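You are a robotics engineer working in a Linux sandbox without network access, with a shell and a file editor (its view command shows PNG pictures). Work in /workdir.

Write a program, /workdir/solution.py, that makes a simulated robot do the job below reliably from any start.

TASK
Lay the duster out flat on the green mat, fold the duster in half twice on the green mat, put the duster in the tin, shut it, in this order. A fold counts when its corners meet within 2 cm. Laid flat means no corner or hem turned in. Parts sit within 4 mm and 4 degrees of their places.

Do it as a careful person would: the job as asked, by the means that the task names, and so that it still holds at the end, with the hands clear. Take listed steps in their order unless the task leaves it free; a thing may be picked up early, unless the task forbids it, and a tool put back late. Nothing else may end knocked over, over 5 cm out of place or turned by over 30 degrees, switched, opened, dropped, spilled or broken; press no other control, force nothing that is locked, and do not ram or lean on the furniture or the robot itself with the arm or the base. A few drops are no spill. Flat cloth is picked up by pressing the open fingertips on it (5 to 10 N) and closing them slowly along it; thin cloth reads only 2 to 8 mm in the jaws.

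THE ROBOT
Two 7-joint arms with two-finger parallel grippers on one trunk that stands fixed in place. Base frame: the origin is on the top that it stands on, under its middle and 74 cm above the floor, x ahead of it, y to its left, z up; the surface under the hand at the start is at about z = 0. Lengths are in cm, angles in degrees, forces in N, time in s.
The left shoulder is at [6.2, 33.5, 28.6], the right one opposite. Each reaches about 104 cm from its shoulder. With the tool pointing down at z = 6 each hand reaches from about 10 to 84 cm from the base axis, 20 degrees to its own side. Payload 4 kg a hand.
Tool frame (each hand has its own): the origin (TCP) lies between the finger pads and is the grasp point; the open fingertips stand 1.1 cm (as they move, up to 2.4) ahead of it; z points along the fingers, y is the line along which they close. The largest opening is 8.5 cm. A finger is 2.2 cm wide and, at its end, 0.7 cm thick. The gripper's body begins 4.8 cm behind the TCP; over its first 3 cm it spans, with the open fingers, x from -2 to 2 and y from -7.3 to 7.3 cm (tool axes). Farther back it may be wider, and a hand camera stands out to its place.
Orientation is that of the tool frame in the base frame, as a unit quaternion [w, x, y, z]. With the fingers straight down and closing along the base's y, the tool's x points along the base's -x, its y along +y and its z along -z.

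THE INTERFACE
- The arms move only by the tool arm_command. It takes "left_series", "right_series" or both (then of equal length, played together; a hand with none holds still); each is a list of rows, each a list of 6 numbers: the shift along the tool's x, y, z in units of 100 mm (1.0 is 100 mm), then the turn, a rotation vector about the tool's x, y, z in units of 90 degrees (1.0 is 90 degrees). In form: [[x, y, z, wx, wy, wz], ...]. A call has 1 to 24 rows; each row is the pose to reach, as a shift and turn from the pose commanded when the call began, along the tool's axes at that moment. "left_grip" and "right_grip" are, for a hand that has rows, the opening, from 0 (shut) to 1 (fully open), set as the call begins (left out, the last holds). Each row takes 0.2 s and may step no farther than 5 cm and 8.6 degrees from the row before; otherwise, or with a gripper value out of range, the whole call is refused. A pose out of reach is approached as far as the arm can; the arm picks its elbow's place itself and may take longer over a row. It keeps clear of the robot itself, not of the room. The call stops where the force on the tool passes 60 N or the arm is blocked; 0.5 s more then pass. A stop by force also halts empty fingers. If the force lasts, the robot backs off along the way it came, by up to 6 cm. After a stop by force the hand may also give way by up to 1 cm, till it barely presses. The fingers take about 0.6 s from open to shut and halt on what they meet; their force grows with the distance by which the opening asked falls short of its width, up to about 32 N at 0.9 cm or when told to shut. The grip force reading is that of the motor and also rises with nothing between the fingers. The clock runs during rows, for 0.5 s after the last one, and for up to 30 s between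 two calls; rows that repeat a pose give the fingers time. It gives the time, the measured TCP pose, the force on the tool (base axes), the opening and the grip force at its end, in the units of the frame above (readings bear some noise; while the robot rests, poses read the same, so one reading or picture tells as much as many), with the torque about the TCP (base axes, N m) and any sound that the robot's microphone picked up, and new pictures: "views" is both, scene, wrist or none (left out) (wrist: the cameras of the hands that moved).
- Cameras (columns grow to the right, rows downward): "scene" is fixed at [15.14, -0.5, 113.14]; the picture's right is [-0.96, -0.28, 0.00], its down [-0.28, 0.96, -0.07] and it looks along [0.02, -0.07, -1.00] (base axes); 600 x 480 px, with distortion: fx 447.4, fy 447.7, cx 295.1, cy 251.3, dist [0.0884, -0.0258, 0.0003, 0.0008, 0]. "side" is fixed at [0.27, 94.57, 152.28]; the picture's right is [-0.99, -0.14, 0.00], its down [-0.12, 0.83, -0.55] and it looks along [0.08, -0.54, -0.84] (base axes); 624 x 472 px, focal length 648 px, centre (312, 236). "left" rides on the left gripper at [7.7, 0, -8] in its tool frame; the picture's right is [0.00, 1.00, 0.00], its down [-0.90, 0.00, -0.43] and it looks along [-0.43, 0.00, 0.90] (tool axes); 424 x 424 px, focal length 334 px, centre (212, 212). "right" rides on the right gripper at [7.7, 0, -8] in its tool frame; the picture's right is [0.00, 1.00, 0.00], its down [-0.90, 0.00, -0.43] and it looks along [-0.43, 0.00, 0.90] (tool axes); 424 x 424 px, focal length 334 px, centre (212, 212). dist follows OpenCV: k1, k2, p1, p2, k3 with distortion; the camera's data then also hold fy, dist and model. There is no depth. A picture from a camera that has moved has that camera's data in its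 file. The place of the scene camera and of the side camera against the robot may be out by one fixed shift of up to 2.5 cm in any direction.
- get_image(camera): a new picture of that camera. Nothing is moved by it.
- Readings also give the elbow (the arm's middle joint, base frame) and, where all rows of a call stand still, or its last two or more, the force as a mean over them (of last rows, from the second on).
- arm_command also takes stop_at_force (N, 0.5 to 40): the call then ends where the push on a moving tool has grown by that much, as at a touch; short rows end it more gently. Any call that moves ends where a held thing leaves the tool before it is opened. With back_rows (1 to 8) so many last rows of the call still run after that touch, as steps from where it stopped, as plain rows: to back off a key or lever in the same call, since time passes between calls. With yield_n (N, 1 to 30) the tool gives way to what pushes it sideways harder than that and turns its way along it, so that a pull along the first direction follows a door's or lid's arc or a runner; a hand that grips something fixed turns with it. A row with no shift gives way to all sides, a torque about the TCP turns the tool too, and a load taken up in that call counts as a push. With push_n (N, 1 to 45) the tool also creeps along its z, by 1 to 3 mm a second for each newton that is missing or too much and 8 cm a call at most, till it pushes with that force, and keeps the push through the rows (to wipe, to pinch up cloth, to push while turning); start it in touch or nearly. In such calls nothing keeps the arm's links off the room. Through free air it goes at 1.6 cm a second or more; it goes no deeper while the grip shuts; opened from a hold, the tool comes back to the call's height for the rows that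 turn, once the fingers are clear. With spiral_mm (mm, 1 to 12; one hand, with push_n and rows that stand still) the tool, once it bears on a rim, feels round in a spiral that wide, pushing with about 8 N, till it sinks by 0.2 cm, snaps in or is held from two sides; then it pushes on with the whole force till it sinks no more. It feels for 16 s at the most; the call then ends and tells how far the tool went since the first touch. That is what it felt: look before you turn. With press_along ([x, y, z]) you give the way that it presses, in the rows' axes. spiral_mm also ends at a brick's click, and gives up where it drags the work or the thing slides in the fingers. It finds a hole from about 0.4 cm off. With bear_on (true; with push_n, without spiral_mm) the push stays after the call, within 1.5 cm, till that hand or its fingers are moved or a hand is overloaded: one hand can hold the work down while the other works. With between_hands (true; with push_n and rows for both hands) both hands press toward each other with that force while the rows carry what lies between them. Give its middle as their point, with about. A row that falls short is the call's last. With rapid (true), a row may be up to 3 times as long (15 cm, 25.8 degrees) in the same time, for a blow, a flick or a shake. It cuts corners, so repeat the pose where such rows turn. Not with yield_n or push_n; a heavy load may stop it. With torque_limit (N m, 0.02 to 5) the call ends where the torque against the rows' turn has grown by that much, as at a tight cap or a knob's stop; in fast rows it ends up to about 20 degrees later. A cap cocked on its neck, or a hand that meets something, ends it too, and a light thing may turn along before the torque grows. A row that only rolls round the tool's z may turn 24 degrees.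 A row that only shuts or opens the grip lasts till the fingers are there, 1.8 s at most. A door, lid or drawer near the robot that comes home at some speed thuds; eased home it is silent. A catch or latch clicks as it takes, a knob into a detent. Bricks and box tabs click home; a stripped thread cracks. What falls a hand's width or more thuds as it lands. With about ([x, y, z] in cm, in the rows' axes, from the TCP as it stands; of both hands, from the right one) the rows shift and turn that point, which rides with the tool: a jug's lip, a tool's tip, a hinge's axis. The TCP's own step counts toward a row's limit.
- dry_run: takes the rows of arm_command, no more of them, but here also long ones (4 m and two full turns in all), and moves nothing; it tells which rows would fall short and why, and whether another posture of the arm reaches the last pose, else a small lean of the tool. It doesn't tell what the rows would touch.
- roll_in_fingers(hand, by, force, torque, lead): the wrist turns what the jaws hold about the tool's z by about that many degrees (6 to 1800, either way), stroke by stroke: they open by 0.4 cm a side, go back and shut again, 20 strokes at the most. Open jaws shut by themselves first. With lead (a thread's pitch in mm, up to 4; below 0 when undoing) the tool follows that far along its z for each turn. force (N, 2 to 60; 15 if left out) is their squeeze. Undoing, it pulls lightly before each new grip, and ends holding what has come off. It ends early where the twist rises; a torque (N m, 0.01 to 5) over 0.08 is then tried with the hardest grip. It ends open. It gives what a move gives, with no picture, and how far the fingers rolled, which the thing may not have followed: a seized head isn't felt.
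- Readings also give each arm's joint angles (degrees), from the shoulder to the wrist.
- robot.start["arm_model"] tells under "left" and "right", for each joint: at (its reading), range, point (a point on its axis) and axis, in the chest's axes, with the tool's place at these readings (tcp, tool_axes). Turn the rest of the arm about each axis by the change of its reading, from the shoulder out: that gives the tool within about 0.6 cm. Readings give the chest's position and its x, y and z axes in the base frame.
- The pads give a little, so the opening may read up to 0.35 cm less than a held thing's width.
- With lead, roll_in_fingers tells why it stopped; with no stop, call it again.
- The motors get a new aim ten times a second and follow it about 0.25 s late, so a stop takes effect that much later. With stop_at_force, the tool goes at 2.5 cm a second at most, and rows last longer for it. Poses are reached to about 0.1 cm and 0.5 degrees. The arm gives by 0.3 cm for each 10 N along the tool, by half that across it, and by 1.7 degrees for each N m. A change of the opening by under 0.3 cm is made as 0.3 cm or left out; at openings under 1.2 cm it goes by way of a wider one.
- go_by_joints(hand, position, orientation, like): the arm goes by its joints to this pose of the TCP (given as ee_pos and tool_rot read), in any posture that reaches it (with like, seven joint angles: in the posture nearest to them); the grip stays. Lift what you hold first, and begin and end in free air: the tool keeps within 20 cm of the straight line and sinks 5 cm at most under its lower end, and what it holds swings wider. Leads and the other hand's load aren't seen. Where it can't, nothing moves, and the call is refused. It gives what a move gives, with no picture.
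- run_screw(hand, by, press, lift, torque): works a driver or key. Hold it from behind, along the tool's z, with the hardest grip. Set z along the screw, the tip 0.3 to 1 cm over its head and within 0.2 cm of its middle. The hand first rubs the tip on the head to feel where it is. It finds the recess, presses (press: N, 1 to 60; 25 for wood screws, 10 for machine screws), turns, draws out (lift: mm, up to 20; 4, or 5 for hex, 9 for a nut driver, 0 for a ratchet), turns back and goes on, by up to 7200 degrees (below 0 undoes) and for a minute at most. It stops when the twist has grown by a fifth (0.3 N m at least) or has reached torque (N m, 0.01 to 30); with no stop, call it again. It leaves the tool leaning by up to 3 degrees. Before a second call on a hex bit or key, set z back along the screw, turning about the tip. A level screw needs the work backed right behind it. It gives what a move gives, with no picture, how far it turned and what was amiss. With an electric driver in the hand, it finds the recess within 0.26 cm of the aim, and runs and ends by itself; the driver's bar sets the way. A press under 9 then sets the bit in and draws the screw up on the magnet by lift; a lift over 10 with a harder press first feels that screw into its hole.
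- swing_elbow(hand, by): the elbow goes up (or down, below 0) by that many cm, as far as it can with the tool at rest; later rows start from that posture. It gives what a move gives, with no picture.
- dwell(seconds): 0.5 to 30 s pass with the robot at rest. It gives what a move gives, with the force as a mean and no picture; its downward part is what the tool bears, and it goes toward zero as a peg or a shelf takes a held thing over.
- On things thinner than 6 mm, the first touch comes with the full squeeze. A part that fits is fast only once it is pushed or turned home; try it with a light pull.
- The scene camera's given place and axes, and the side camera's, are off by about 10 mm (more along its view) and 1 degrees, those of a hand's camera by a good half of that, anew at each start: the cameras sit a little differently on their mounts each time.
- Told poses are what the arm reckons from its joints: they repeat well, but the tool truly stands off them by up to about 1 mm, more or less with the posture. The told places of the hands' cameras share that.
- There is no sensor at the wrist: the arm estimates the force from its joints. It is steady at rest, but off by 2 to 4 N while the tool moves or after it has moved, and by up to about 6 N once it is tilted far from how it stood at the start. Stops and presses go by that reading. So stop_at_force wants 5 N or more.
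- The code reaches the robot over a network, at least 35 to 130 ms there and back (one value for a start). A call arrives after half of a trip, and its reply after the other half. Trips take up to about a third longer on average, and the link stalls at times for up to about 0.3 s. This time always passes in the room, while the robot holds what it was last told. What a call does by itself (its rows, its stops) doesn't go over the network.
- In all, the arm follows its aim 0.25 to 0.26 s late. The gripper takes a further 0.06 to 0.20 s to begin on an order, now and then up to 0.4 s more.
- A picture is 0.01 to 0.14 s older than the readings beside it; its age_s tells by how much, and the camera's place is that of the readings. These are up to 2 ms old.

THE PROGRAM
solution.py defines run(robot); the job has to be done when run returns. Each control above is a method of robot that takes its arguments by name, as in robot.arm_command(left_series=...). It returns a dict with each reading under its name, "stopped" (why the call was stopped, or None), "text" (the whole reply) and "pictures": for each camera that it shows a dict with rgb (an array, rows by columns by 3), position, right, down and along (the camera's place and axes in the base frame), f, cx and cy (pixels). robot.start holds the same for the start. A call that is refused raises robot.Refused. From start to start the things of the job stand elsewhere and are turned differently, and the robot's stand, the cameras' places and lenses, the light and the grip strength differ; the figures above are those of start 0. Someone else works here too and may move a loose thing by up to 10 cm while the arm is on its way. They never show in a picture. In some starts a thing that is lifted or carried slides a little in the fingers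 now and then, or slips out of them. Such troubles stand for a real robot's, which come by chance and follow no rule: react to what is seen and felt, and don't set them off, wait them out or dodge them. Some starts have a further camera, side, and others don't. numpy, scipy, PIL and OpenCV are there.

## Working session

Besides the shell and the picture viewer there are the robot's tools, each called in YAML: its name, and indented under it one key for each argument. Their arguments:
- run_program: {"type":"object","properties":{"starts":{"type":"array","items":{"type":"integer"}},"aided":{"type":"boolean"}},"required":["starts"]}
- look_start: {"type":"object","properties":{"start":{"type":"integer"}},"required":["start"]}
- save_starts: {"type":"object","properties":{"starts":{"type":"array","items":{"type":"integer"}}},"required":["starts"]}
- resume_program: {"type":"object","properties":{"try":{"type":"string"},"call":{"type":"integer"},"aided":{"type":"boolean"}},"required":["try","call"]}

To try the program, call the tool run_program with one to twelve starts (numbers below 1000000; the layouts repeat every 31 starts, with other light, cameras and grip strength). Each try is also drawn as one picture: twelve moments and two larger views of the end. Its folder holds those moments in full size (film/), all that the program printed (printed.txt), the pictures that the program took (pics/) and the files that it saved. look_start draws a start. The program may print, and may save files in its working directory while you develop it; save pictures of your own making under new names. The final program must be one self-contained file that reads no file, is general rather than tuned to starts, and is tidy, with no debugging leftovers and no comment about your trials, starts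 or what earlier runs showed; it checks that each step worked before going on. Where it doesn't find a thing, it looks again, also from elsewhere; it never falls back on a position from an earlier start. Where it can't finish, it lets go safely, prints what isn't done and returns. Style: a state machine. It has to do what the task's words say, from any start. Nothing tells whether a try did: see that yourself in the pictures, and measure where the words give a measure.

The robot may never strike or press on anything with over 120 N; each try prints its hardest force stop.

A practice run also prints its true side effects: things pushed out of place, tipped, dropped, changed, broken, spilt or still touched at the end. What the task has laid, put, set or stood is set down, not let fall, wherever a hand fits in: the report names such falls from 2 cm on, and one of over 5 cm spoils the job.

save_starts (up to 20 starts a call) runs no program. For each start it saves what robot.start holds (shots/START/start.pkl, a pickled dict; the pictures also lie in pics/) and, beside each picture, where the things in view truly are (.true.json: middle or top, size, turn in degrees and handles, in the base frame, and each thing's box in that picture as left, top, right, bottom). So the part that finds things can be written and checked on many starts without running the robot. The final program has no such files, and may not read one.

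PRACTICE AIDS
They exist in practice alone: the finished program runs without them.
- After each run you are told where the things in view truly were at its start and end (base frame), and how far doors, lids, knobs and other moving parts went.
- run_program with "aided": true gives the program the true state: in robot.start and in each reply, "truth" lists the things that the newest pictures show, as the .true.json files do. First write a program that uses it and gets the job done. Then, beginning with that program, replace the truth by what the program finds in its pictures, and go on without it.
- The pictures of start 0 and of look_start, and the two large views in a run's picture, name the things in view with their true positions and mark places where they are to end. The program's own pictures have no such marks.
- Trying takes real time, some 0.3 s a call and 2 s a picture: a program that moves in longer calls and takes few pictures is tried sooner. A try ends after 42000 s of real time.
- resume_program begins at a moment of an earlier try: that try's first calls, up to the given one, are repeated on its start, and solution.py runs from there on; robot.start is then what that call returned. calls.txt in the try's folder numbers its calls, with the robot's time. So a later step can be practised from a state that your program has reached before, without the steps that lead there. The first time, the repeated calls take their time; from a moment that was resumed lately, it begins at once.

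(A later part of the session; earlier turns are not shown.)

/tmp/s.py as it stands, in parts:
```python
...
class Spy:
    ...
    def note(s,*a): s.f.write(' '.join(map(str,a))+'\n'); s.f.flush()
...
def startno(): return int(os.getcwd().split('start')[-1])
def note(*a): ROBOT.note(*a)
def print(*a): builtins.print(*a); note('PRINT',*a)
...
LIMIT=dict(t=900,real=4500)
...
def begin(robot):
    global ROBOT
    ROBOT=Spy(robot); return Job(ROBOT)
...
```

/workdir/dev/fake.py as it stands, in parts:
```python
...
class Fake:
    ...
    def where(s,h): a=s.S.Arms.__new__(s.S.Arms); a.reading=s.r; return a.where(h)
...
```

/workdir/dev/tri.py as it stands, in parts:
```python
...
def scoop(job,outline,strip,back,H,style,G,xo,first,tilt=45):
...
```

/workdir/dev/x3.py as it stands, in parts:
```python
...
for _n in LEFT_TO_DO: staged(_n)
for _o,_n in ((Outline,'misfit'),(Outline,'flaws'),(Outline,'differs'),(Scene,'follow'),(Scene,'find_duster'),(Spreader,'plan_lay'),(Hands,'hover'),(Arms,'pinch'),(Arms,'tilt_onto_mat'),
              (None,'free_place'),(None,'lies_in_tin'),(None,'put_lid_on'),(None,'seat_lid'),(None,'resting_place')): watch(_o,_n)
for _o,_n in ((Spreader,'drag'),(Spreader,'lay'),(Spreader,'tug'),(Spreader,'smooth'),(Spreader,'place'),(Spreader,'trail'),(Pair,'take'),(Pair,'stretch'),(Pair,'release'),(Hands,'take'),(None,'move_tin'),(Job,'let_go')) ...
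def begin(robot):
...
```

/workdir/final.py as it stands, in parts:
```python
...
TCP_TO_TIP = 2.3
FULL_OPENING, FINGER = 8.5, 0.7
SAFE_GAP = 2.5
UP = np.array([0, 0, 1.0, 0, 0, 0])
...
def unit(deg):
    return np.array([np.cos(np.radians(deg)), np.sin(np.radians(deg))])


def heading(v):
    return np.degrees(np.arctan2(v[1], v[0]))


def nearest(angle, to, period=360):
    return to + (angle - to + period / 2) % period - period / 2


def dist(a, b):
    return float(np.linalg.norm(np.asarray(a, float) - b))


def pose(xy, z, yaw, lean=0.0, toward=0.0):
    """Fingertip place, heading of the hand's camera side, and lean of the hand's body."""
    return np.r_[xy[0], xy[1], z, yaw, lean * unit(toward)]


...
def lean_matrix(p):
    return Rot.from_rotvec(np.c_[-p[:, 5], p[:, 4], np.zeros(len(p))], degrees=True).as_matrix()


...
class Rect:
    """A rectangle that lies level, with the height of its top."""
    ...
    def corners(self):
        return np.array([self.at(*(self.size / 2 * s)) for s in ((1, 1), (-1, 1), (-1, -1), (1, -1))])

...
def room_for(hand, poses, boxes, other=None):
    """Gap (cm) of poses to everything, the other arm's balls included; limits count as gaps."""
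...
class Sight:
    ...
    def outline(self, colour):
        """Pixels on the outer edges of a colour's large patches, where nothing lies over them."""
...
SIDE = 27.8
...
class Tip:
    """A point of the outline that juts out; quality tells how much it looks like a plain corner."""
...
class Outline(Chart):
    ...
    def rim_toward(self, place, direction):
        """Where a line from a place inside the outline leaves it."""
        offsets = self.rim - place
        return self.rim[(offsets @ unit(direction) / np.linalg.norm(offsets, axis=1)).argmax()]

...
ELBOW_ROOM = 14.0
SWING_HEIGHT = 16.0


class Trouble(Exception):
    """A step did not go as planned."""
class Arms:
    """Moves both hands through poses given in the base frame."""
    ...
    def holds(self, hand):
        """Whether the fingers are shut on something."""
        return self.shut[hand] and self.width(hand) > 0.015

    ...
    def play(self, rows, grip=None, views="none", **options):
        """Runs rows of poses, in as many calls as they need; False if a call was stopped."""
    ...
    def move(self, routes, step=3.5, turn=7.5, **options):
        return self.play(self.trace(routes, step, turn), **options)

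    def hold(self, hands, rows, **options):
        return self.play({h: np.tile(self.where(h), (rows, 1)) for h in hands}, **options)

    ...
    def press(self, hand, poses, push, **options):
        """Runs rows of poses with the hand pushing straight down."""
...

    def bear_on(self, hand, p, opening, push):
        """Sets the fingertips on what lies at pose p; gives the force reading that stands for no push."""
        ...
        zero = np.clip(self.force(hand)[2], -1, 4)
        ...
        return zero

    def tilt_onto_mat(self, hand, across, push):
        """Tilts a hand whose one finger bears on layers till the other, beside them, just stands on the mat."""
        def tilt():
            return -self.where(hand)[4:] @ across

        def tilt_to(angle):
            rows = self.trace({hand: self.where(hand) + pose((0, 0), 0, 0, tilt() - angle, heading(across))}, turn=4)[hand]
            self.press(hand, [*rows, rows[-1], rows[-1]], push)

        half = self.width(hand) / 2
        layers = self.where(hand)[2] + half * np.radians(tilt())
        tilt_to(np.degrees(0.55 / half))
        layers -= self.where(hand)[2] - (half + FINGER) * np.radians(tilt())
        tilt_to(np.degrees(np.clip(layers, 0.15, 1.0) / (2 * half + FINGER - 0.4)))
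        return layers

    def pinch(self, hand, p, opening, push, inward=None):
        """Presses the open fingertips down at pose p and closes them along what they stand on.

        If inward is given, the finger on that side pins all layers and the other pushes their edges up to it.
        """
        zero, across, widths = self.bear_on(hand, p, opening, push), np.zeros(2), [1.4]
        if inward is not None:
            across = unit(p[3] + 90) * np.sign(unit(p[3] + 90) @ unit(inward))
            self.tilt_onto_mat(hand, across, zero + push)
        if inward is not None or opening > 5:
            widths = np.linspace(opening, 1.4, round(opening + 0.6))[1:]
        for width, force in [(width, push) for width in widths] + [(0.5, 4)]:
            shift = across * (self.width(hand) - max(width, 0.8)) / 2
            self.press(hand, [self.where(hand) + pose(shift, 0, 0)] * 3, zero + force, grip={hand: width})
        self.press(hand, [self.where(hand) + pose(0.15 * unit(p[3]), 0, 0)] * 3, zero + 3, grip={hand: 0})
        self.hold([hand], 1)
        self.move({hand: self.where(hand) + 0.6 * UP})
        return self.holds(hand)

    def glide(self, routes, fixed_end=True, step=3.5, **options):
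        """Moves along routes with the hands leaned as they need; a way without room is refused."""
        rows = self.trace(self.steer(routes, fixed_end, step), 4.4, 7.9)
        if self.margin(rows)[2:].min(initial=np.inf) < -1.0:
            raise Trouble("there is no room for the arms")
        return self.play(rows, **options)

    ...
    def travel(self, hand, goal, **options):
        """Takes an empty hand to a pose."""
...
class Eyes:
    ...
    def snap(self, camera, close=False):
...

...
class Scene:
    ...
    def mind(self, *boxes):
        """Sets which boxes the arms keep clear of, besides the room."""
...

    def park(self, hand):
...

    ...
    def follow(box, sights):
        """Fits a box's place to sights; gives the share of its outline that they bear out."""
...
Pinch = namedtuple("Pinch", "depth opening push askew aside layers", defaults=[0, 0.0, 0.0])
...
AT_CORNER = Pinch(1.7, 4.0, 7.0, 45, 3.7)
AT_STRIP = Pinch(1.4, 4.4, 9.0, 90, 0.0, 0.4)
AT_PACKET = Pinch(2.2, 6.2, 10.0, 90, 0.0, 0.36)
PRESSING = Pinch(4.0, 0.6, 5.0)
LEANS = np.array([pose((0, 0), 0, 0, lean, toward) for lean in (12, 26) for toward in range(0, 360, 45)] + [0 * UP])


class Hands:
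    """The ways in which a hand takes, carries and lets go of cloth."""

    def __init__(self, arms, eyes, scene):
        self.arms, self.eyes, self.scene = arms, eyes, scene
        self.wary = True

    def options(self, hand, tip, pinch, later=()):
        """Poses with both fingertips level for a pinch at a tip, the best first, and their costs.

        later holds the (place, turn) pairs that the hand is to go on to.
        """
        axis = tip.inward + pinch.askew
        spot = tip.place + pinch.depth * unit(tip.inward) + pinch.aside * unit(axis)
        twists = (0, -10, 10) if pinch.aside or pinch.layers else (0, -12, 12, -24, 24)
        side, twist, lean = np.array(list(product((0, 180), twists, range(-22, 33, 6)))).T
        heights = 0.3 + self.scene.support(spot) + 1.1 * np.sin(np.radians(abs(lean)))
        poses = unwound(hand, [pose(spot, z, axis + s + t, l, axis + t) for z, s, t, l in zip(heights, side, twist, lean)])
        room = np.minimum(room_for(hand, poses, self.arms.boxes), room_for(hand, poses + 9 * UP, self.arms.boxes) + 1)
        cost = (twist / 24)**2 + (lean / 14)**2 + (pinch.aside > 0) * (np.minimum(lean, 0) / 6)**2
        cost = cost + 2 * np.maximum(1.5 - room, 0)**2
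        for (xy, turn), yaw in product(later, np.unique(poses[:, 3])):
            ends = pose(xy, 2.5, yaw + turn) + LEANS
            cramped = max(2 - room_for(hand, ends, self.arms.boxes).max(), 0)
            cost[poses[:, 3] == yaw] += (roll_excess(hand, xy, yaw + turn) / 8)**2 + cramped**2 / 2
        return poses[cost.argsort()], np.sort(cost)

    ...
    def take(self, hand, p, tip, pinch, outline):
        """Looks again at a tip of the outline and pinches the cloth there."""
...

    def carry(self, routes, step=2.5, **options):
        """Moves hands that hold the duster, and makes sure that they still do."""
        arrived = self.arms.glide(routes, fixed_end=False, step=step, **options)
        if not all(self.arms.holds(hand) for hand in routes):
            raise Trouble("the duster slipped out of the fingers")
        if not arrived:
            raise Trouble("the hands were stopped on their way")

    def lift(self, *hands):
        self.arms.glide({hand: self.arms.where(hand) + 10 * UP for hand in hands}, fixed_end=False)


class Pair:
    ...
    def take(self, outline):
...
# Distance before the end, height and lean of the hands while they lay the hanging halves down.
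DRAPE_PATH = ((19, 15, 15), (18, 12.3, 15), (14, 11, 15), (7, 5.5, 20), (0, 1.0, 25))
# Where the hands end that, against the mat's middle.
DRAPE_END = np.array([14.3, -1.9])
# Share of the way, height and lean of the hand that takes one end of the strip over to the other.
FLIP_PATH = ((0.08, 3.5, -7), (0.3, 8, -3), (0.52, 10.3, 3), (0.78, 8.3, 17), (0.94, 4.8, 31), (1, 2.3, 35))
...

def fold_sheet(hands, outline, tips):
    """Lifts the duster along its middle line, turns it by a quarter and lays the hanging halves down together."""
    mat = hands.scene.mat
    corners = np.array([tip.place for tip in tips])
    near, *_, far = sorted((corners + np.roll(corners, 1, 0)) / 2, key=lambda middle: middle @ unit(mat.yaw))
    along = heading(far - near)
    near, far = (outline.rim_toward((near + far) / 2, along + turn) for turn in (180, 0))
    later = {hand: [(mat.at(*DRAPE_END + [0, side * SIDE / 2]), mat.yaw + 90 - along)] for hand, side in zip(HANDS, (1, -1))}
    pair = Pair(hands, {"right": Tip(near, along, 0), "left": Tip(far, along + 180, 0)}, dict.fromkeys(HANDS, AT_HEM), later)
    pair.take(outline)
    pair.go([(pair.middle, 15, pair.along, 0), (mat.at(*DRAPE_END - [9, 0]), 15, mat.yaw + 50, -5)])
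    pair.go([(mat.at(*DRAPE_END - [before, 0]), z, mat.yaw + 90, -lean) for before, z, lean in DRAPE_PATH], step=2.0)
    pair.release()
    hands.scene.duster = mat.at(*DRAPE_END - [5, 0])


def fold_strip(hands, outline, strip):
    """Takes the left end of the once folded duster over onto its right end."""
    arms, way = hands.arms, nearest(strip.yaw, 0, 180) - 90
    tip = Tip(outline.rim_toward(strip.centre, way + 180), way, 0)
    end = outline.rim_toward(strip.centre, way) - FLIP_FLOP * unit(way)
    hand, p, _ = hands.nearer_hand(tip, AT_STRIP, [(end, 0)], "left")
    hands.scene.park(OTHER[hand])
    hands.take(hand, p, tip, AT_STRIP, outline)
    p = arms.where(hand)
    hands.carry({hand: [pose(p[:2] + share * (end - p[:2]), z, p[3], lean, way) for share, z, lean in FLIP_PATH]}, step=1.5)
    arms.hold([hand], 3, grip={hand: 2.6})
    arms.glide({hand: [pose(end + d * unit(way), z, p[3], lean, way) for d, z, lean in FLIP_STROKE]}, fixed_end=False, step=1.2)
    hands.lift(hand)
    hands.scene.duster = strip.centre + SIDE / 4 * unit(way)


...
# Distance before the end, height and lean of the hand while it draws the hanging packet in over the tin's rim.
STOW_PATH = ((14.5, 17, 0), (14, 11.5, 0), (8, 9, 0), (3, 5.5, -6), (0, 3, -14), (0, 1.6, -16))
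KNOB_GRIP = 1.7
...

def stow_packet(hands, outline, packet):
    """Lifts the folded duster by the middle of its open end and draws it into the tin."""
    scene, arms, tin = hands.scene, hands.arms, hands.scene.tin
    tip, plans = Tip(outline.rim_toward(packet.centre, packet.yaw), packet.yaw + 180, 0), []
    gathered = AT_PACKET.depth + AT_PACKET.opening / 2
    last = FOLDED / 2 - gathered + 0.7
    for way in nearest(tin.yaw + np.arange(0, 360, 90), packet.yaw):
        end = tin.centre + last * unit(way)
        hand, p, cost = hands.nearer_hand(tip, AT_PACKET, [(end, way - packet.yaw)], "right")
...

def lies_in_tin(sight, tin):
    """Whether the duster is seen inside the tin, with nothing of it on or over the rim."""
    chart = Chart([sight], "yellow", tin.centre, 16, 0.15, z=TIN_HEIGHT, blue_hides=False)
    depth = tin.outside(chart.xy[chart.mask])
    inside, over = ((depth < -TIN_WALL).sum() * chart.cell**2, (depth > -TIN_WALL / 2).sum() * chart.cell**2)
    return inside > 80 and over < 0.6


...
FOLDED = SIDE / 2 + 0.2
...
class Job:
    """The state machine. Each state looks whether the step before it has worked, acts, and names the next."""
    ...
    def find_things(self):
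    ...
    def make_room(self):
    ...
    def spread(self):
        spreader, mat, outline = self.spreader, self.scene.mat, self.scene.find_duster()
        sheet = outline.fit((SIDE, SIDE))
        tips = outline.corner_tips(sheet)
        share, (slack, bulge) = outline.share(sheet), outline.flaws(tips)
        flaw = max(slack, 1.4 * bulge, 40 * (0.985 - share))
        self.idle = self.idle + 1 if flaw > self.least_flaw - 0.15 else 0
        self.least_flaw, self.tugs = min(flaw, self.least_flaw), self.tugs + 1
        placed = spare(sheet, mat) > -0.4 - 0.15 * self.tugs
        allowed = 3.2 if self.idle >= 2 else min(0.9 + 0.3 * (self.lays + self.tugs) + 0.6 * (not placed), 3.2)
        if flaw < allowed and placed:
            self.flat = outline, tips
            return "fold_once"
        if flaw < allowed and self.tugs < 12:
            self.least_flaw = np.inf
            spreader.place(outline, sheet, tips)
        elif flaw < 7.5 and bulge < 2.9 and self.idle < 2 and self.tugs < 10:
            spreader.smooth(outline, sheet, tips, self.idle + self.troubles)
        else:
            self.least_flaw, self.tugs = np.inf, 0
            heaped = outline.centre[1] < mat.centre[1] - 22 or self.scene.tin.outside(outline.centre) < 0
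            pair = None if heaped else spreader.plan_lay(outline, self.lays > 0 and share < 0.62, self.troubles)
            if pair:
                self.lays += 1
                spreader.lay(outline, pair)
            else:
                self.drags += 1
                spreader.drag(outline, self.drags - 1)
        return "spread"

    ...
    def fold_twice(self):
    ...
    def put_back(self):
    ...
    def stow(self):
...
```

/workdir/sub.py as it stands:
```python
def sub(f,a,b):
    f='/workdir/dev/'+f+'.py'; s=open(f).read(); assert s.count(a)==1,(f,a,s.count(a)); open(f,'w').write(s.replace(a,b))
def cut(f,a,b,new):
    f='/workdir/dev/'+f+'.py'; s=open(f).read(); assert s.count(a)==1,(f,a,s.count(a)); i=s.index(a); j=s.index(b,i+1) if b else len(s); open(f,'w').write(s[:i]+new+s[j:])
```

View /workdir/m1.png

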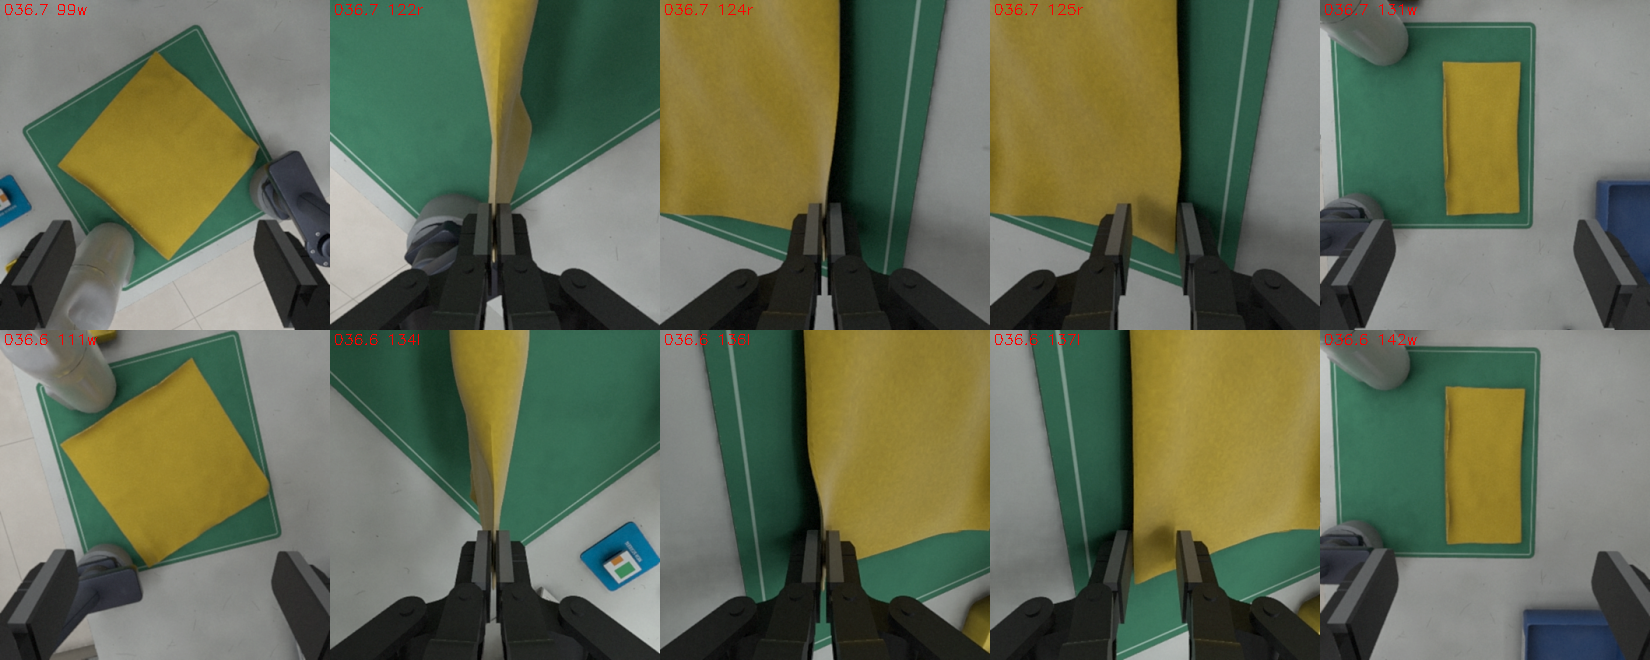

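View /workdir/m.png

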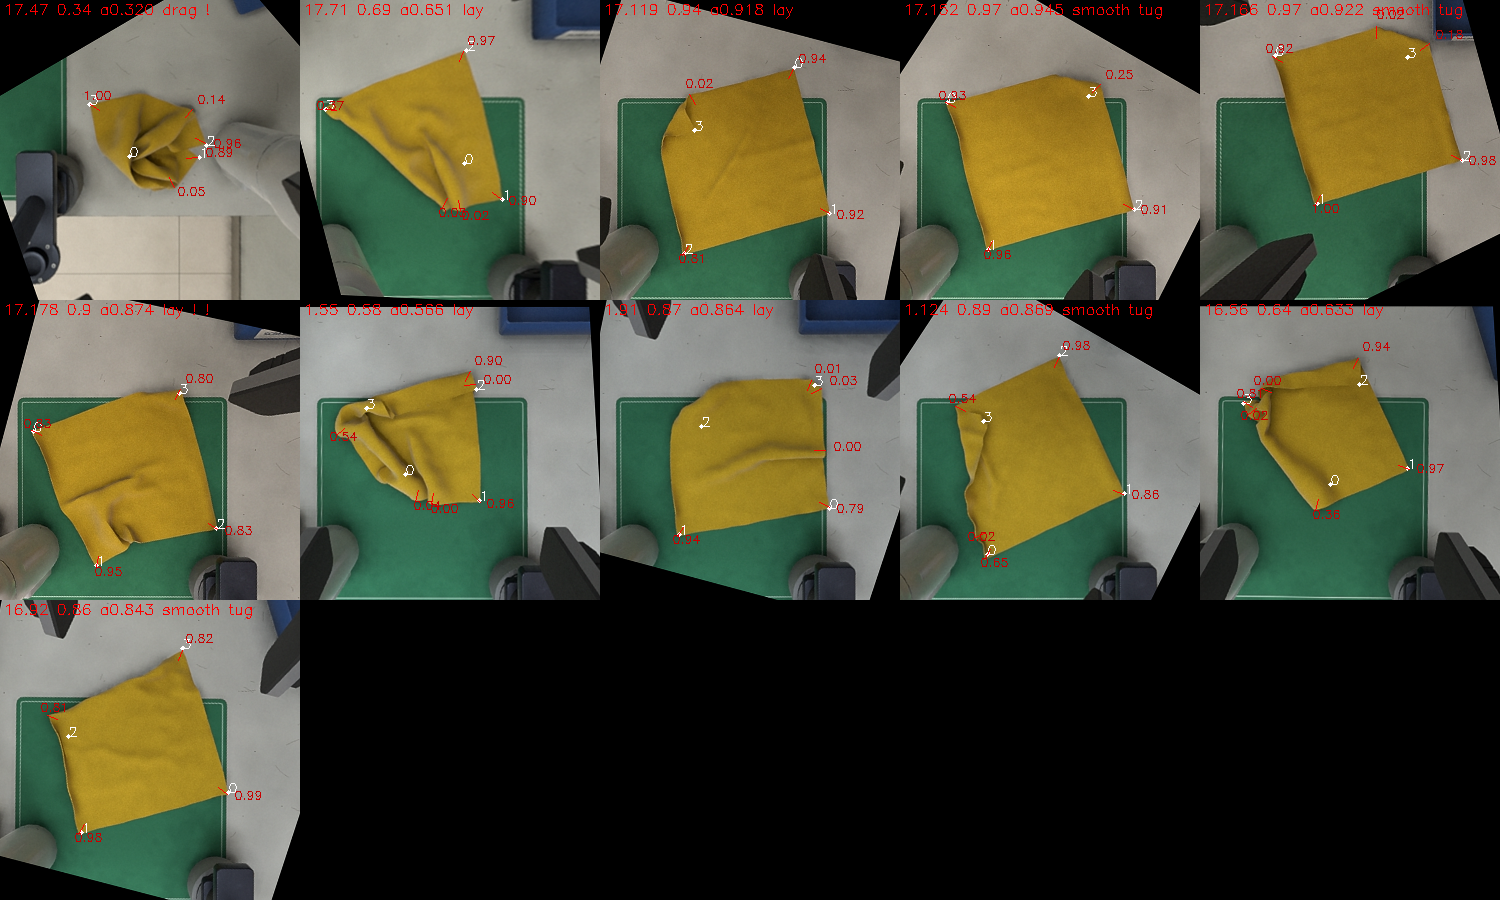

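```bash
cd /workdir; cp -r dev dev_037; python3 - <<'E'
from sub import *
cut('arms','    def tilt_onto_mat(','    def glide(','''    def pinch(self, hand, p, opening, push, inward=None):
        """Presses the open fingertips down at pose p and closes them along what they stand on.

        If inward is given, the finger on that side pins all layers and the other pushes their edges up to it.
        """
        def close(width, force, shift):
            self.press(hand, [self.where(hand) + pose(shift, 0, 0)] * 3, zero + force, grip={hand: width})

        zero, across, stages = self.bear_on(hand, p, opening, push), np.zeros(2), 1
        if inward is not None:
            across, stages = unit(inward), round((opening - 1.4) / 0.7)
            close(opening, push, PIN_LEAD * across)
        for width in np.linspace(opening, 1.4, stages + 1)[1:]:
            close(width, push, across * (opening - 1.4) / stages / 2)
        close(0.5, 4, 0.3 * across)
        close(0, 3, 0.15 * unit(p[3]))
        self.hold([hand], 1)
        self.move({hand: self.where(hand) + 0.6 * UP})
        return self.holds(hand)

''')
sub('arms','SWING_HEIGHT = 16.0\n','SWING_HEIGHT = 16.0\nPIN_LEAD = 0.25\n')
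sub('hands','''AT_STRIP = Pinch(1.4, 4.4, 9.0, 90, 0.0, 0.4)
AT_PACKET = Pinch(2.2, 6.2, 10.0, 90, 0.0, 0.36)
''','''AT_CREASE = Pinch(1.1, 3.6, 7.5, 90, 0.0, 0.05)
AT_PACKET = Pinch(1.7, 5.2, 10.0, 90, 0.0, 0.4)
''')
sub('hands','''for toward in range(0, 360, 45)] + [0 * UP])
''','''for toward in range(0, 360, 45)] + [0 * UP])
# The tilt that sets the finger beside the cloth down on the mat.
PIN_TILT = 6.0
# How far the hand that takes an edge by its faces reaches in, its opening, its tilt and its lean along the edge.
SCOOP_DEPTH, SCOOP_OPENING, SCOOP_TILT, SCOOP_LEAN = 3.0, 6.0, -45.0, 13.0


def edge_on(place, z, inward, opening, tilt):
    """The pose of the right hand, tilted about an edge, that has its outer fingertip at a place and height."""
    along = unit(inward - 90)
    rot = Rot.from_rotvec(np.r_[-tilt * along, 0], degrees=True) * Rot.from_rotvec(np.r_[SCOOP_LEAN * unit(inward), 0], degrees=True)
    side, across, body = rot.apply([np.r_[along, 0], np.r_[unit(inward), 0], [0, 0, 1]])
    drawn_back = FINGER_LINK - np.sqrt(FINGER_LINK**2 - max(opening / 2 - FINGER, 0)**2)
    middle = np.r_[place, z] + opening / 2 * across - drawn_back * body
    p = pose(middle, middle[2], 0, np.degrees(np.arccos(body[2])), heading(body))
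    p[3] = nearest(heading(lean_matrix(p[None])[0].T @ side), inward - 90)
    return p
''')
sub('core','FULL_OPENING, FINGER = 8.5, 0.7','FULL_OPENING, FINGER, FINGER_LINK = 8.5, 0.7, 5.7')
sub('hands','(0, -10, 10) if pinch.aside or pinch.layers else','(0, -10, 10) if pinch.aside else')
cut('hands','    def carry(self','    def lift(','''    def scoop(self, outline, edge, inward, height):
        """Takes all layers at an edge by their faces: the left hand raises the corner beside it for the right."""
        def reaching(depth, z=1.15, opening=SCOOP_OPENING, tilt=SCOOP_TILT):
            return edge_on(edge + depth * way, z, inward, opening, tilt)

        def close(*widths):
            for width in widths:
                arms.play({"right": np.tile(reaching(SCOOP_DEPTH, opening=max(width, 0.3)), (3, 1))}, grip={"right": width})

        arms, way, side = self.arms, unit(inward), unit(inward - 90)
        crease = Tip(outline.rim_toward(edge + SCOOP_BACK * way, inward - 90), inward + 90, 0)
        arms.travel("right", reaching(-10, 7, tilt=-25), grip={"right": SCOOP_OPENING})
        p = np.r_[crease.place - AT_CREASE.depth * side, 0.6, inward, 12 * way + PIN_TILT * side]
        self.take("left", p, crease, AT_CREASE, outline)
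        p, shift = arms.where("left"), height * (SCOOP_IN * way - 0.2 * side)
        low, half, high = (p + np.r_[s**2 * shift, s * (height - p[2]), 0, lean * (8 * way + 16 * side)]
                           for s, lean in ((0.3, 0.5), (0.65, 1), (1, 1)))
        self.make_sure(arms.move({"left": [low, half, high]}, step=1.0, turn=4), "left")
        under = (arms.move({"right": [reaching(-5, 2.5), reaching(-1.5)]}, step=2.0, stop_at_force=15)
                 and arms.move({"right": reaching(SCOOP_DEPTH)}, step=1.0, stop_at_force=15))
        if under:
            close(4.2, 2.5)
        low[4:] = half[4:]
        arms.move({"left": [half, low]}, step=1.0, turn=4)
        arms.hold(["left"], 2, grip={"left": 2.4})
        arms.move({"left": [low + pose(side + way, 2, 0), low + pose(3 * side + 5 * way, 10, 0)]})
        if under:
            close(1.2, 0)
        self.scene.park("left")
        if not arms.holds("right") or arms.width("right") < 0.15:
            close(2.5)
            arms.move({"right": [reaching(-2, 1.5, 2.5), reaching(-4, 5, 2.5, -35), reaching(-3, 11, 2.5, 0)]}, step=1.2)
            raise Trouble("the duster's edge does not come between the fingers")

    def make_sure(self, arrived, *hands):
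        """Makes sure that hands which carry the duster have arrived and still hold it."""
        if not all(self.arms.holds(hand) for hand in hands):
            raise Trouble("the duster slipped out of the fingers")
        if not arrived:
            raise Trouble("the hands were stopped on their way")

    def carry(self, routes, step=2.5, **options):
        self.make_sure(self.arms.glide(routes, fixed_end=False, step=step, **options), *routes)

''')
sub('hands','SCOOP_DEPTH, SCOOP_OPENING, SCOOP_TILT, SCOOP_LEAN = 3.0, 6.0, -45.0, 13.0\n','SCOOP_DEPTH, SCOOP_OPENING, SCOOP_TILT, SCOOP_LEAN = 3.0, 6.0, -45.0, 13.0\nSCOOP_BACK, SCOOP_IN = 2.0, 0.24\n')
sub('fold','DRAPE_PATH = ((19, 15, 15), (18, 12.3, 15), (14, 11, 15), (7, 5.5, 20), (0, 1.0, 25))','DRAPE_PATH = ((19.7, 15, 15), (18.4, 12.9, 15), (14.4, 11.7, 15), (10, 9.4, 17), (5, 5.3, 21), (0, 1.0, 25))')
sub('fold','DRAPE_END = np.array([14.3, -1.9])','DRAPE_END = np.array([15.0, -1.9])')
cut('fold','# Share of the way','\n\ndef fold_sheet','''# Share of the way, height as a share of it, and tilt of the hand that takes one end of the strip over to the other.
FLIP_PATH = ((0.03, 0.12, -39), (0.18, 0.3, -25), (0.5, 0.41, -5), (0.75, 0.35, 8), (0.92, 0.2, 12), (1, 0.05, 13))
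# Distance, height and lean of the open hand that then strokes the end down.
FLIP_STROKE = ((1.2, 2.0, 8), (2.7, 1.6, 2), (5.5, 1.3, 0))
SCOOP_H, SCOOP_X = 7.0, 1.0
''')
cut('fold','def fold_strip','','''def fold_strip(hands, outline, strip):
    """Takes the right end of the once folded duster over onto its left end."""
    arms, way = hands.arms, nearest(strip.yaw, 0, 180) + 90
    near, far = (outline.rim_toward(strip.centre, way + turn) + SCOOP_X * unit(way + 90) for turn in (180, 0))
    hands.scoop(outline, near, way, SCOOP_H)
    start, end = near + SCOOP_DEPTH * unit(way), far - (SCOOP_DEPTH + 0.4) * unit(way)
    route = [edge_on(start + share * (end - start), 1.1 + z * dist(start, end), way, 0.3, tilt) for share, z, tilt in FLIP_PATH]
    hands.make_sure(arms.move({"right": route}, step=1.5, turn=5), "right")
    arms.hold(["right"], 3, grip={"right": 3.4})
    arms.move({"right": [pose(end + d * unit(way), z, way - 90, lean, way) for d, z, lean in FLIP_STROKE]}, step=1.2)
    hands.lift("right")
    hands.scene.duster = strip.centre + SIDE / 4 * unit(way)
''')
sub('tin','STOW_PATH = ((14.5, 17, 0), (14, 11.5, 0), (8, 9, 0), (3, 5.5, -6), (0, 3, -14), (0, 1.6, -16))','STOW_PATH = ((19, 19, 0), (18.5, 15, 0), (13, 13.5, 0), (8, 10, 0), (3, 5.8, -6), (0, 3, -14), (0, 1.6, -16))')
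cut('tin','def stow_packet','def lies_in_tin','''def take_packet(hands, outline, packet):
    """Pinches the folded duster at the middle of its second fold; gives how much of it that takes up."""
    tip = Tip(outline.rim_toward(packet.centre, packet.yaw), packet.yaw + 180, 0)
    p = pose(tip.place + AT_PACKET.depth * unit(tip.inward), 0.5, packet.yaw + 90, PIN_TILT, packet.yaw)
    hands.scene.park("left")
    hands.take("right", p, tip, AT_PACKET, outline)
    return AT_PACKET.depth + AT_PACKET.opening / 2


def stow_packet(hands, outline, packet):
    """Lifts the folded duster by its second fold and draws it into the tin."""
    def route(way):
        end = tin.centre + last * unit(way)
        return [pose(end - before * unit(way), z, way + 90, lean, way) for before, z, lean in STOW_PATH]

    scene, arms, tin, hand = hands.scene, hands.arms, hands.scene.tin, "right"
    last = min(FOLDED / 2 + 0.7 - take_packet(hands, outline, packet), 4.2)
    p = arms.where(hand)
    hands.carry({hand: [pose(p[:2] - back * unit(packet.yaw), z, p[3]) + [0, 0, 0, 0, *(share * p[4:])]
                        for back, z, share in ((1, 5, 0.7), (3, 11, 0.3), (3, 19, 0))]})
    scene.mind(scene.lid)
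    scene.duster = tin.centre
    way = min(nearest(tin.yaw + np.arange(0, 360, 90), packet.yaw),
              key=lambda way: ((way - packet.yaw) / 120)**2 + max(3 - room_for(hand, route(way), arms.boxes).min(), 0))
    for _ in range(3):
        way, aim = nearest(tin.yaw, way, 90), tin.centre
        hands.carry({hand: pose(aim - 4 * unit(way), 19, way + 90)})
        if scene.follow(tin, [hands.eyes.snap(hand)]) > 0.2 and dist(tin.centre, aim) < 2:
            break
    way = nearest(tin.yaw, way, 90)
    hands.carry({hand: route(way)[:2]})
    hands.carry({hand: route(way)[2:]}, step=1.2, stop_at_force=12)
    arms.move({hand: [arms.where(hand) + pose(1.2 * unit(way), 0.3, 0)] * 3}, grip={hand: arms.width(hand) + 2.4})
    hands.lift(hand)
    scene.mind(tin, scene.lid)


''')
sub('main','allowed = 3.2 if self.idle >= 2 else min(0.9 + 0.3 * (self.lays + self.tugs) + 0.6 * (not placed), 3.2)','allowed = 3.2 if self.idle >= 3 else min(1.0 + 0.15 * (self.lays + self.tugs) + 1.0 * (not placed), 3.2)')
sub('main','self.idle < 2 and self.tugs < 10','self.idle < (3 if flaw < 3.2 else 2) and self.tugs < 10')
sub('x3',"(Arms,'tilt_onto_mat'),","")
sub('x3',"(Hands,'take'),","(Hands,'take'),(Hands,'scoop'),")
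E
cat > dev/st4.py <<'E'

STARTS=[int(s) for s in '8 26 13 3 0 6 7 9 10 12 14 18'.split()]
def idx(): return STARTS.index(startno()) if startno() in STARTS else startno()%12
LIMIT.update(t=700,real=4300)
_take_packet=take_packet
def take_packet(hands,outline,packet):
    global AT_PACKET,SCOOP_BACK,SCOOP_IN
    k=idx()%3; note('>> S%d'%k)
    if k<2:
        w=[5.2,6.2][k]; AT_PACKET=AT_PACKET._replace(opening=w,depth=w/2-.9); return _take_packet(hands,outline,packet)
    keep=SCOOP_BACK,SCOOP_IN; SCOOP_BACK,SCOOP_IN=1.6,.33
    try: hands.scoop(outline,outline.rim_toward(packet.centre,packet.yaw)+.3*unit(packet.yaw-90),packet.yaw+180,[6.0,7.0][idx()//3%2])
    finally: SCOOP_BACK,SCOOP_IN=keep
    note('== pinch -> scooped'); return SCOOP_DEPTH
_p2=Arms.play
def play2(self,rows,*a,**k):
    if LIMIT.get('look') and VIEWS and not a and 'views' not in k and list(rows)==['right'] and rows['right'][-1][2]<8 and 'push_n' not in k and LIMIT['look']>1: k['views']='wrist'
    return _p2(self,rows,*a,**k)
Arms.play=play2
def looking(name):
    f=getattr(Job,name)
    def g(self):
        LIMIT['look']=2
        try: return f(self)
        finally: LIMIT['look']=0
    setattr(Job,name,g)
looking('fold_twice'); looking('stow')
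def start_over(self): print('START OVER'); raise Enough
Job.start_over=start_over
if os.environ.get('V')=='2':
    def run(robot):
        job=begin(robot); job.find_things(); job.make_room(); job.scene.duster=np.array([24,15.]); job.fold_twice(); job.scene.duster=np.array([24,22.])
        job.robot._r.poly=Rect((24.7,22),0,14.2).corners(); job.put_back(); job.stow()
E
sh mk.sh st4; for n in 8 26 13 6; do (V=2 python3 dev/fake.py $n 24.7 15 0 14 27.8 2>&1 | grep -v '^[0-9]' | tail -4 | cut -c1-200) ; done; for n in 8 13; do awk '/STATE fold_twice/{f=1} f' runs/fake_start$n/log.txt | grep -E 'margin|>>|PRINT|STATE' | cut -c1-130; done
```

```text
STATE fold_twice 31 46.2
STATE put_back 64 97.6
STATE stow 73 114.6
sim 153 cpu 7
STATE fold_twice 31 46.0
STATE put_back 64 97.0
STATE stow 73 112.8
sim 154 cpu 7
STATE fold_twice 31 44.8
STATE put_back 64 96.2
STATE stow 73 111.8
sim 171 cpu 7
STATE fold_twice 31 44.8
STATE put_back 64 97.0
STATE stow 73 111.4
sim 170 cpu 7
STATE fold_twice after call 31 t 46.2
  margin 9.0 at 0 of 10 {'right': [24.0, 11.0, 36.0, 90.0, -0.0, -20.0]}
>> scoop [. [23.7, 1.1] 90.02 7.00]
  margin 2.9 at 14 of 15 {'right': [24.0, -6.0, 8.0, 3.0, 13.0, -25.0]}
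>> take [. left [30.7, 3.1, 0.6, 90.0, 6.0, 12.0] Tip([31.8, 3.1] 180 q0.00) [1.10 3.60 7.50 90 0.00 0.05]]
  margin 3.5 at 17 of 18 {'left': [31.0, 1.0, 12.0, 90.0, 6.0, 12.0]}
  margin 4.5 at 0 of 9 {'left': [28.0, 5.0, 7.0, 90.0, 22.0, 20.0]}
  margin -1.1 at 4 of 5 {'right': [24.0, 7.0, 3.0, 5.0, 14.0, -44.0]}
  margin -0.4 at 0 of 3 {'right': [24.0, 6.0, 3.0, 5.0, 14.0, -44.0]}
  margin 0.1 at 0 of 3 {'right': [24.0, 5.0, 2.0, 5.0, 14.0, -44.0]}
  margin -0.2 at 5 of 6 {'left': [29.0, 3.0, 3.0, 90.0, 22.0, 20.0]}
  margin -0.2 at 0 of 2 {'left': [29.0, 3.0, 3.0, 90.0, 22.0, 20.0]}
  margin 3.0 at 0 of 23 {'right': [24.0, 26.0, 2.0, -1.0, 13.0, 13.0]}
  margin 4.9 at 7 of 8 {'right': [24.0, 31.0, 1.0, 0.0, 0.0, 0.0]}
STATE put_back after call 64 t 97.6
  margin 7.1 at 0 of 12 {'right': [49.0, -1.0, 25.0, 0.0, -20.0, 0.0]}
>> move_tin [. . R([34.8, -1.22] 75.0 [18.6, 18.6] t5.0)]
  margin 2.6 at 13 of 14 {'right': [44.0, -1.0, 7.0, 90.0, 0.0, 0.0]}
  margin -1.3 at 4 of 6 {'right': [44.0, -1.0, 2.0, 90.0, 0.0, 0.0]}
  margin -1.3 at 0 of 2 {'right': [44.0, -1.0, 2.0, 90.0, 0.0, 0.0]}
  margin -1.2 at 0 of 14 {'right': [26.0, 1.0, 3.0, 75.0, 0.0, 0.0]}
  margin -1.3 at 0 of 2 {'right': [26.0, 1.0, 2.0, 75.0, -0.0, -0.0]}
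  margin 0.6 at 0 of 3 {'right': [26.0, 1.0, 11.0, 75.0, 0.0, 0.0]}
STATE stow after call 73 t 114.6
  margin 9.7 at 0 of 8 {'right': [23.0, 18.0, 36.0, 75.0, -5.0, -19.0]}
>> S0
>> take [. right [24.7, 16.6, 0.5, 0.0, 0.0, -6.0] Tip([24.7, 14.9] 90 q0.00) [1.70 5.20 10.00 90 0.00 0.40]]
  margin 9.7 at 8 of 12 {'right': [20.0, 17.0, 12.0, 0.0, 0.0, -6.0]}
  margin 5.6 at 0 of 9 {'right': [25.0, 22.0, 19.0, 0.0, 0.0, 0.0]}
  margin 11.7 at 0 of 10 {'right': [36.0, 3.0, 19.0, -15.0, 0.0, 0.0]}
  margin 14.3 at 4 of 7 {'right': [39.0, 13.0, 15.0, -15.0, 0.0, 0.0]}
  margin 4.6 at 22 of 23 {'right': [34.0, -5.0, 2.0, -15.0, 4.0, 15.0]}
STATE fold_twice after call 31 t 44.8
  margin 9.0 at 0 of 10 {'right': [24.0, 11.0, 36.0, 90.0, -0.0, -20.0]}
>> scoop [. [23.7, 1.1] 90.02 7.00]
  margin 2.9 at 14 of 15 {'right': [24.0, -6.0, 8.0, 3.0, 13.0, -25.0]}
>> take [. left [30.7, 3.1, 0.6, 90.0, 6.0, 12.0] Tip([31.8, 3.1] 180 q0.00) [1.10 3.60 7.50 90 0.00 0.05]]
  margin 3.5 at 17 of 18 {'left': [31.0, 1.0, 12.0, 90.0, 6.0, 12.0]}
  margin 4.5 at 0 of 9 {'left': [28.0, 5.0, 7.0, 90.0, 22.0, 20.0]}
  margin -1.1 at 4 of 5 {'right': [24.0, 7.0, 3.0, 5.0, 14.0, -44.0]}
  margin -0.3 at 0 of 3 {'right': [24.0, 6.0, 3.0, 5.0, 14.0, -44.0]}
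  margin 0.2 at 0 of 3 {'right': [24.0, 5.0, 2.0, 5.0, 14.0, -44.0]}
  margin -0.2 at 5 of 6 {'left': [29.0, 3.0, 3.0, 90.0, 22.0, 20.0]}
  margin -0.2 at 0 of 2 {'left': [29.0, 3.0, 3.0, 90.0, 22.0, 20.0]}
  margin 3.0 at 0 of 23 {'right': [24.0, 26.0, 2.0, -1.0, 13.0, 13.0]}
  margin 5.0 at 7 of 8 {'right': [24.0, 31.0, 1.0, 0.0, -0.0, 0.0]}
STATE put_back after call 64 t 96.2
  margin 7.2 at 0 of 12 {'right': [50.0, -4.0, 25.0, 0.0, -20.0, 0.0]}
>> move_tin [. . R([45.9, -3.6] 78.0 [18.6, 18.6] t5.0)]
  margin 2.6 at 13 of 14 {'right': [45.0, -4.0, 7.0, -90.0, 0.0, 0.0]}
  margin -1.3 at 4 of 6 {'right': [45.0, -4.0, 2.0, -90.0, 0.0, 0.0]}
  margin -1.3 at 0 of 2 {'right': [45.0, -4.0, 2.0, -90.0, -0.0, 0.0]}
  margin -1.2 at 0 of 7 {'right': [37.0, -2.0, 3.0, -102.0, 0.0, 0.0]}
  margin -1.3 at 0 of 2 {'right': [37.0, -2.0, 2.0, -102.0, 0.0, 0.0]}
  margin 0.6 at 0 of 3 {'right': [37.0, -2.0, 11.0, -102.0, 0.0, 0.0]}
STATE stow after call 73 t 111.8
  margin 5.4 at 17 of 18 {'right': [20.0, 21.0, 36.0, 15.0, -19.0, -5.0]}
>> S2
>> scoop [. [24.4, 14.9] 90.03 6.00]
  margin 8.1 at 0 of 9 {'right': [24.0, 8.0, 8.0, 3.0, 13.0, -25.0]}
>> take [. left [30.7, 16.5, 0.6, 90.0, 6.0, 12.0] Tip([31.8, 16.5] 180 q0.00) [1.10 3.60 7.50 90 0.00 0.05]]
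  margin 3.0 at 13 of 14 {'left': [31.0, 14.0, 12.0, 90.0, 6.0, 12.0]}
  margin 2.9 at 0 of 9 {'left': [28.0, 19.0, 6.0, 90.0, 22.0, 20.0]}
  margin -1.4 at 4 of 5 {'right': [24.0, 20.0, 3.0, 5.0, 14.0, -44.0]}
  margin -0.9 at 0 of 3 {'right': [24.0, 19.0, 3.0, 5.0, 14.0, -44.0]}
  margin -0.2 at 0 of 3 {'right': [24.0, 19.0, 2.0, 5.0, 14.0, -44.0]}
  margin -0.8 at 4 of 5 {'left': [29.0, 17.0, 2.0, 90.0, 22.0, 20.0]}
  margin -0.8 at 0 of 2 {'left': [29.0, 17.0, 2.0, 90.0, 22.0, 20.0]}
  margin 0.7 at 0 of 4 {'left': [32.0, 22.0, 12.0, 90.0, 22.0, 20.0]}
  margin 1.7 at 4 of 14 {'left': [20.0, 62.0, 26.0, 60.0, -0.0, 0.0]}
  margin 3.3 at 0 of 10 {'right': [24.0, 21.0, 19.0, 5.0, 0.0, 0.0]}
  margin 8.3 at 12 of 13 {'right': [47.0, 0.0, 19.0, -12.0, 0.0, 0.0]}
  margin 6.1 at 4 of 7 {'right': [49.0, 10.0, 15.0, -12.0, 0.0, 0.0]}
  margin 4.6 at 22 of 23 {'right': [45.0, -8.0, 2.0, -12.0, 3.0, 16.0]}
```

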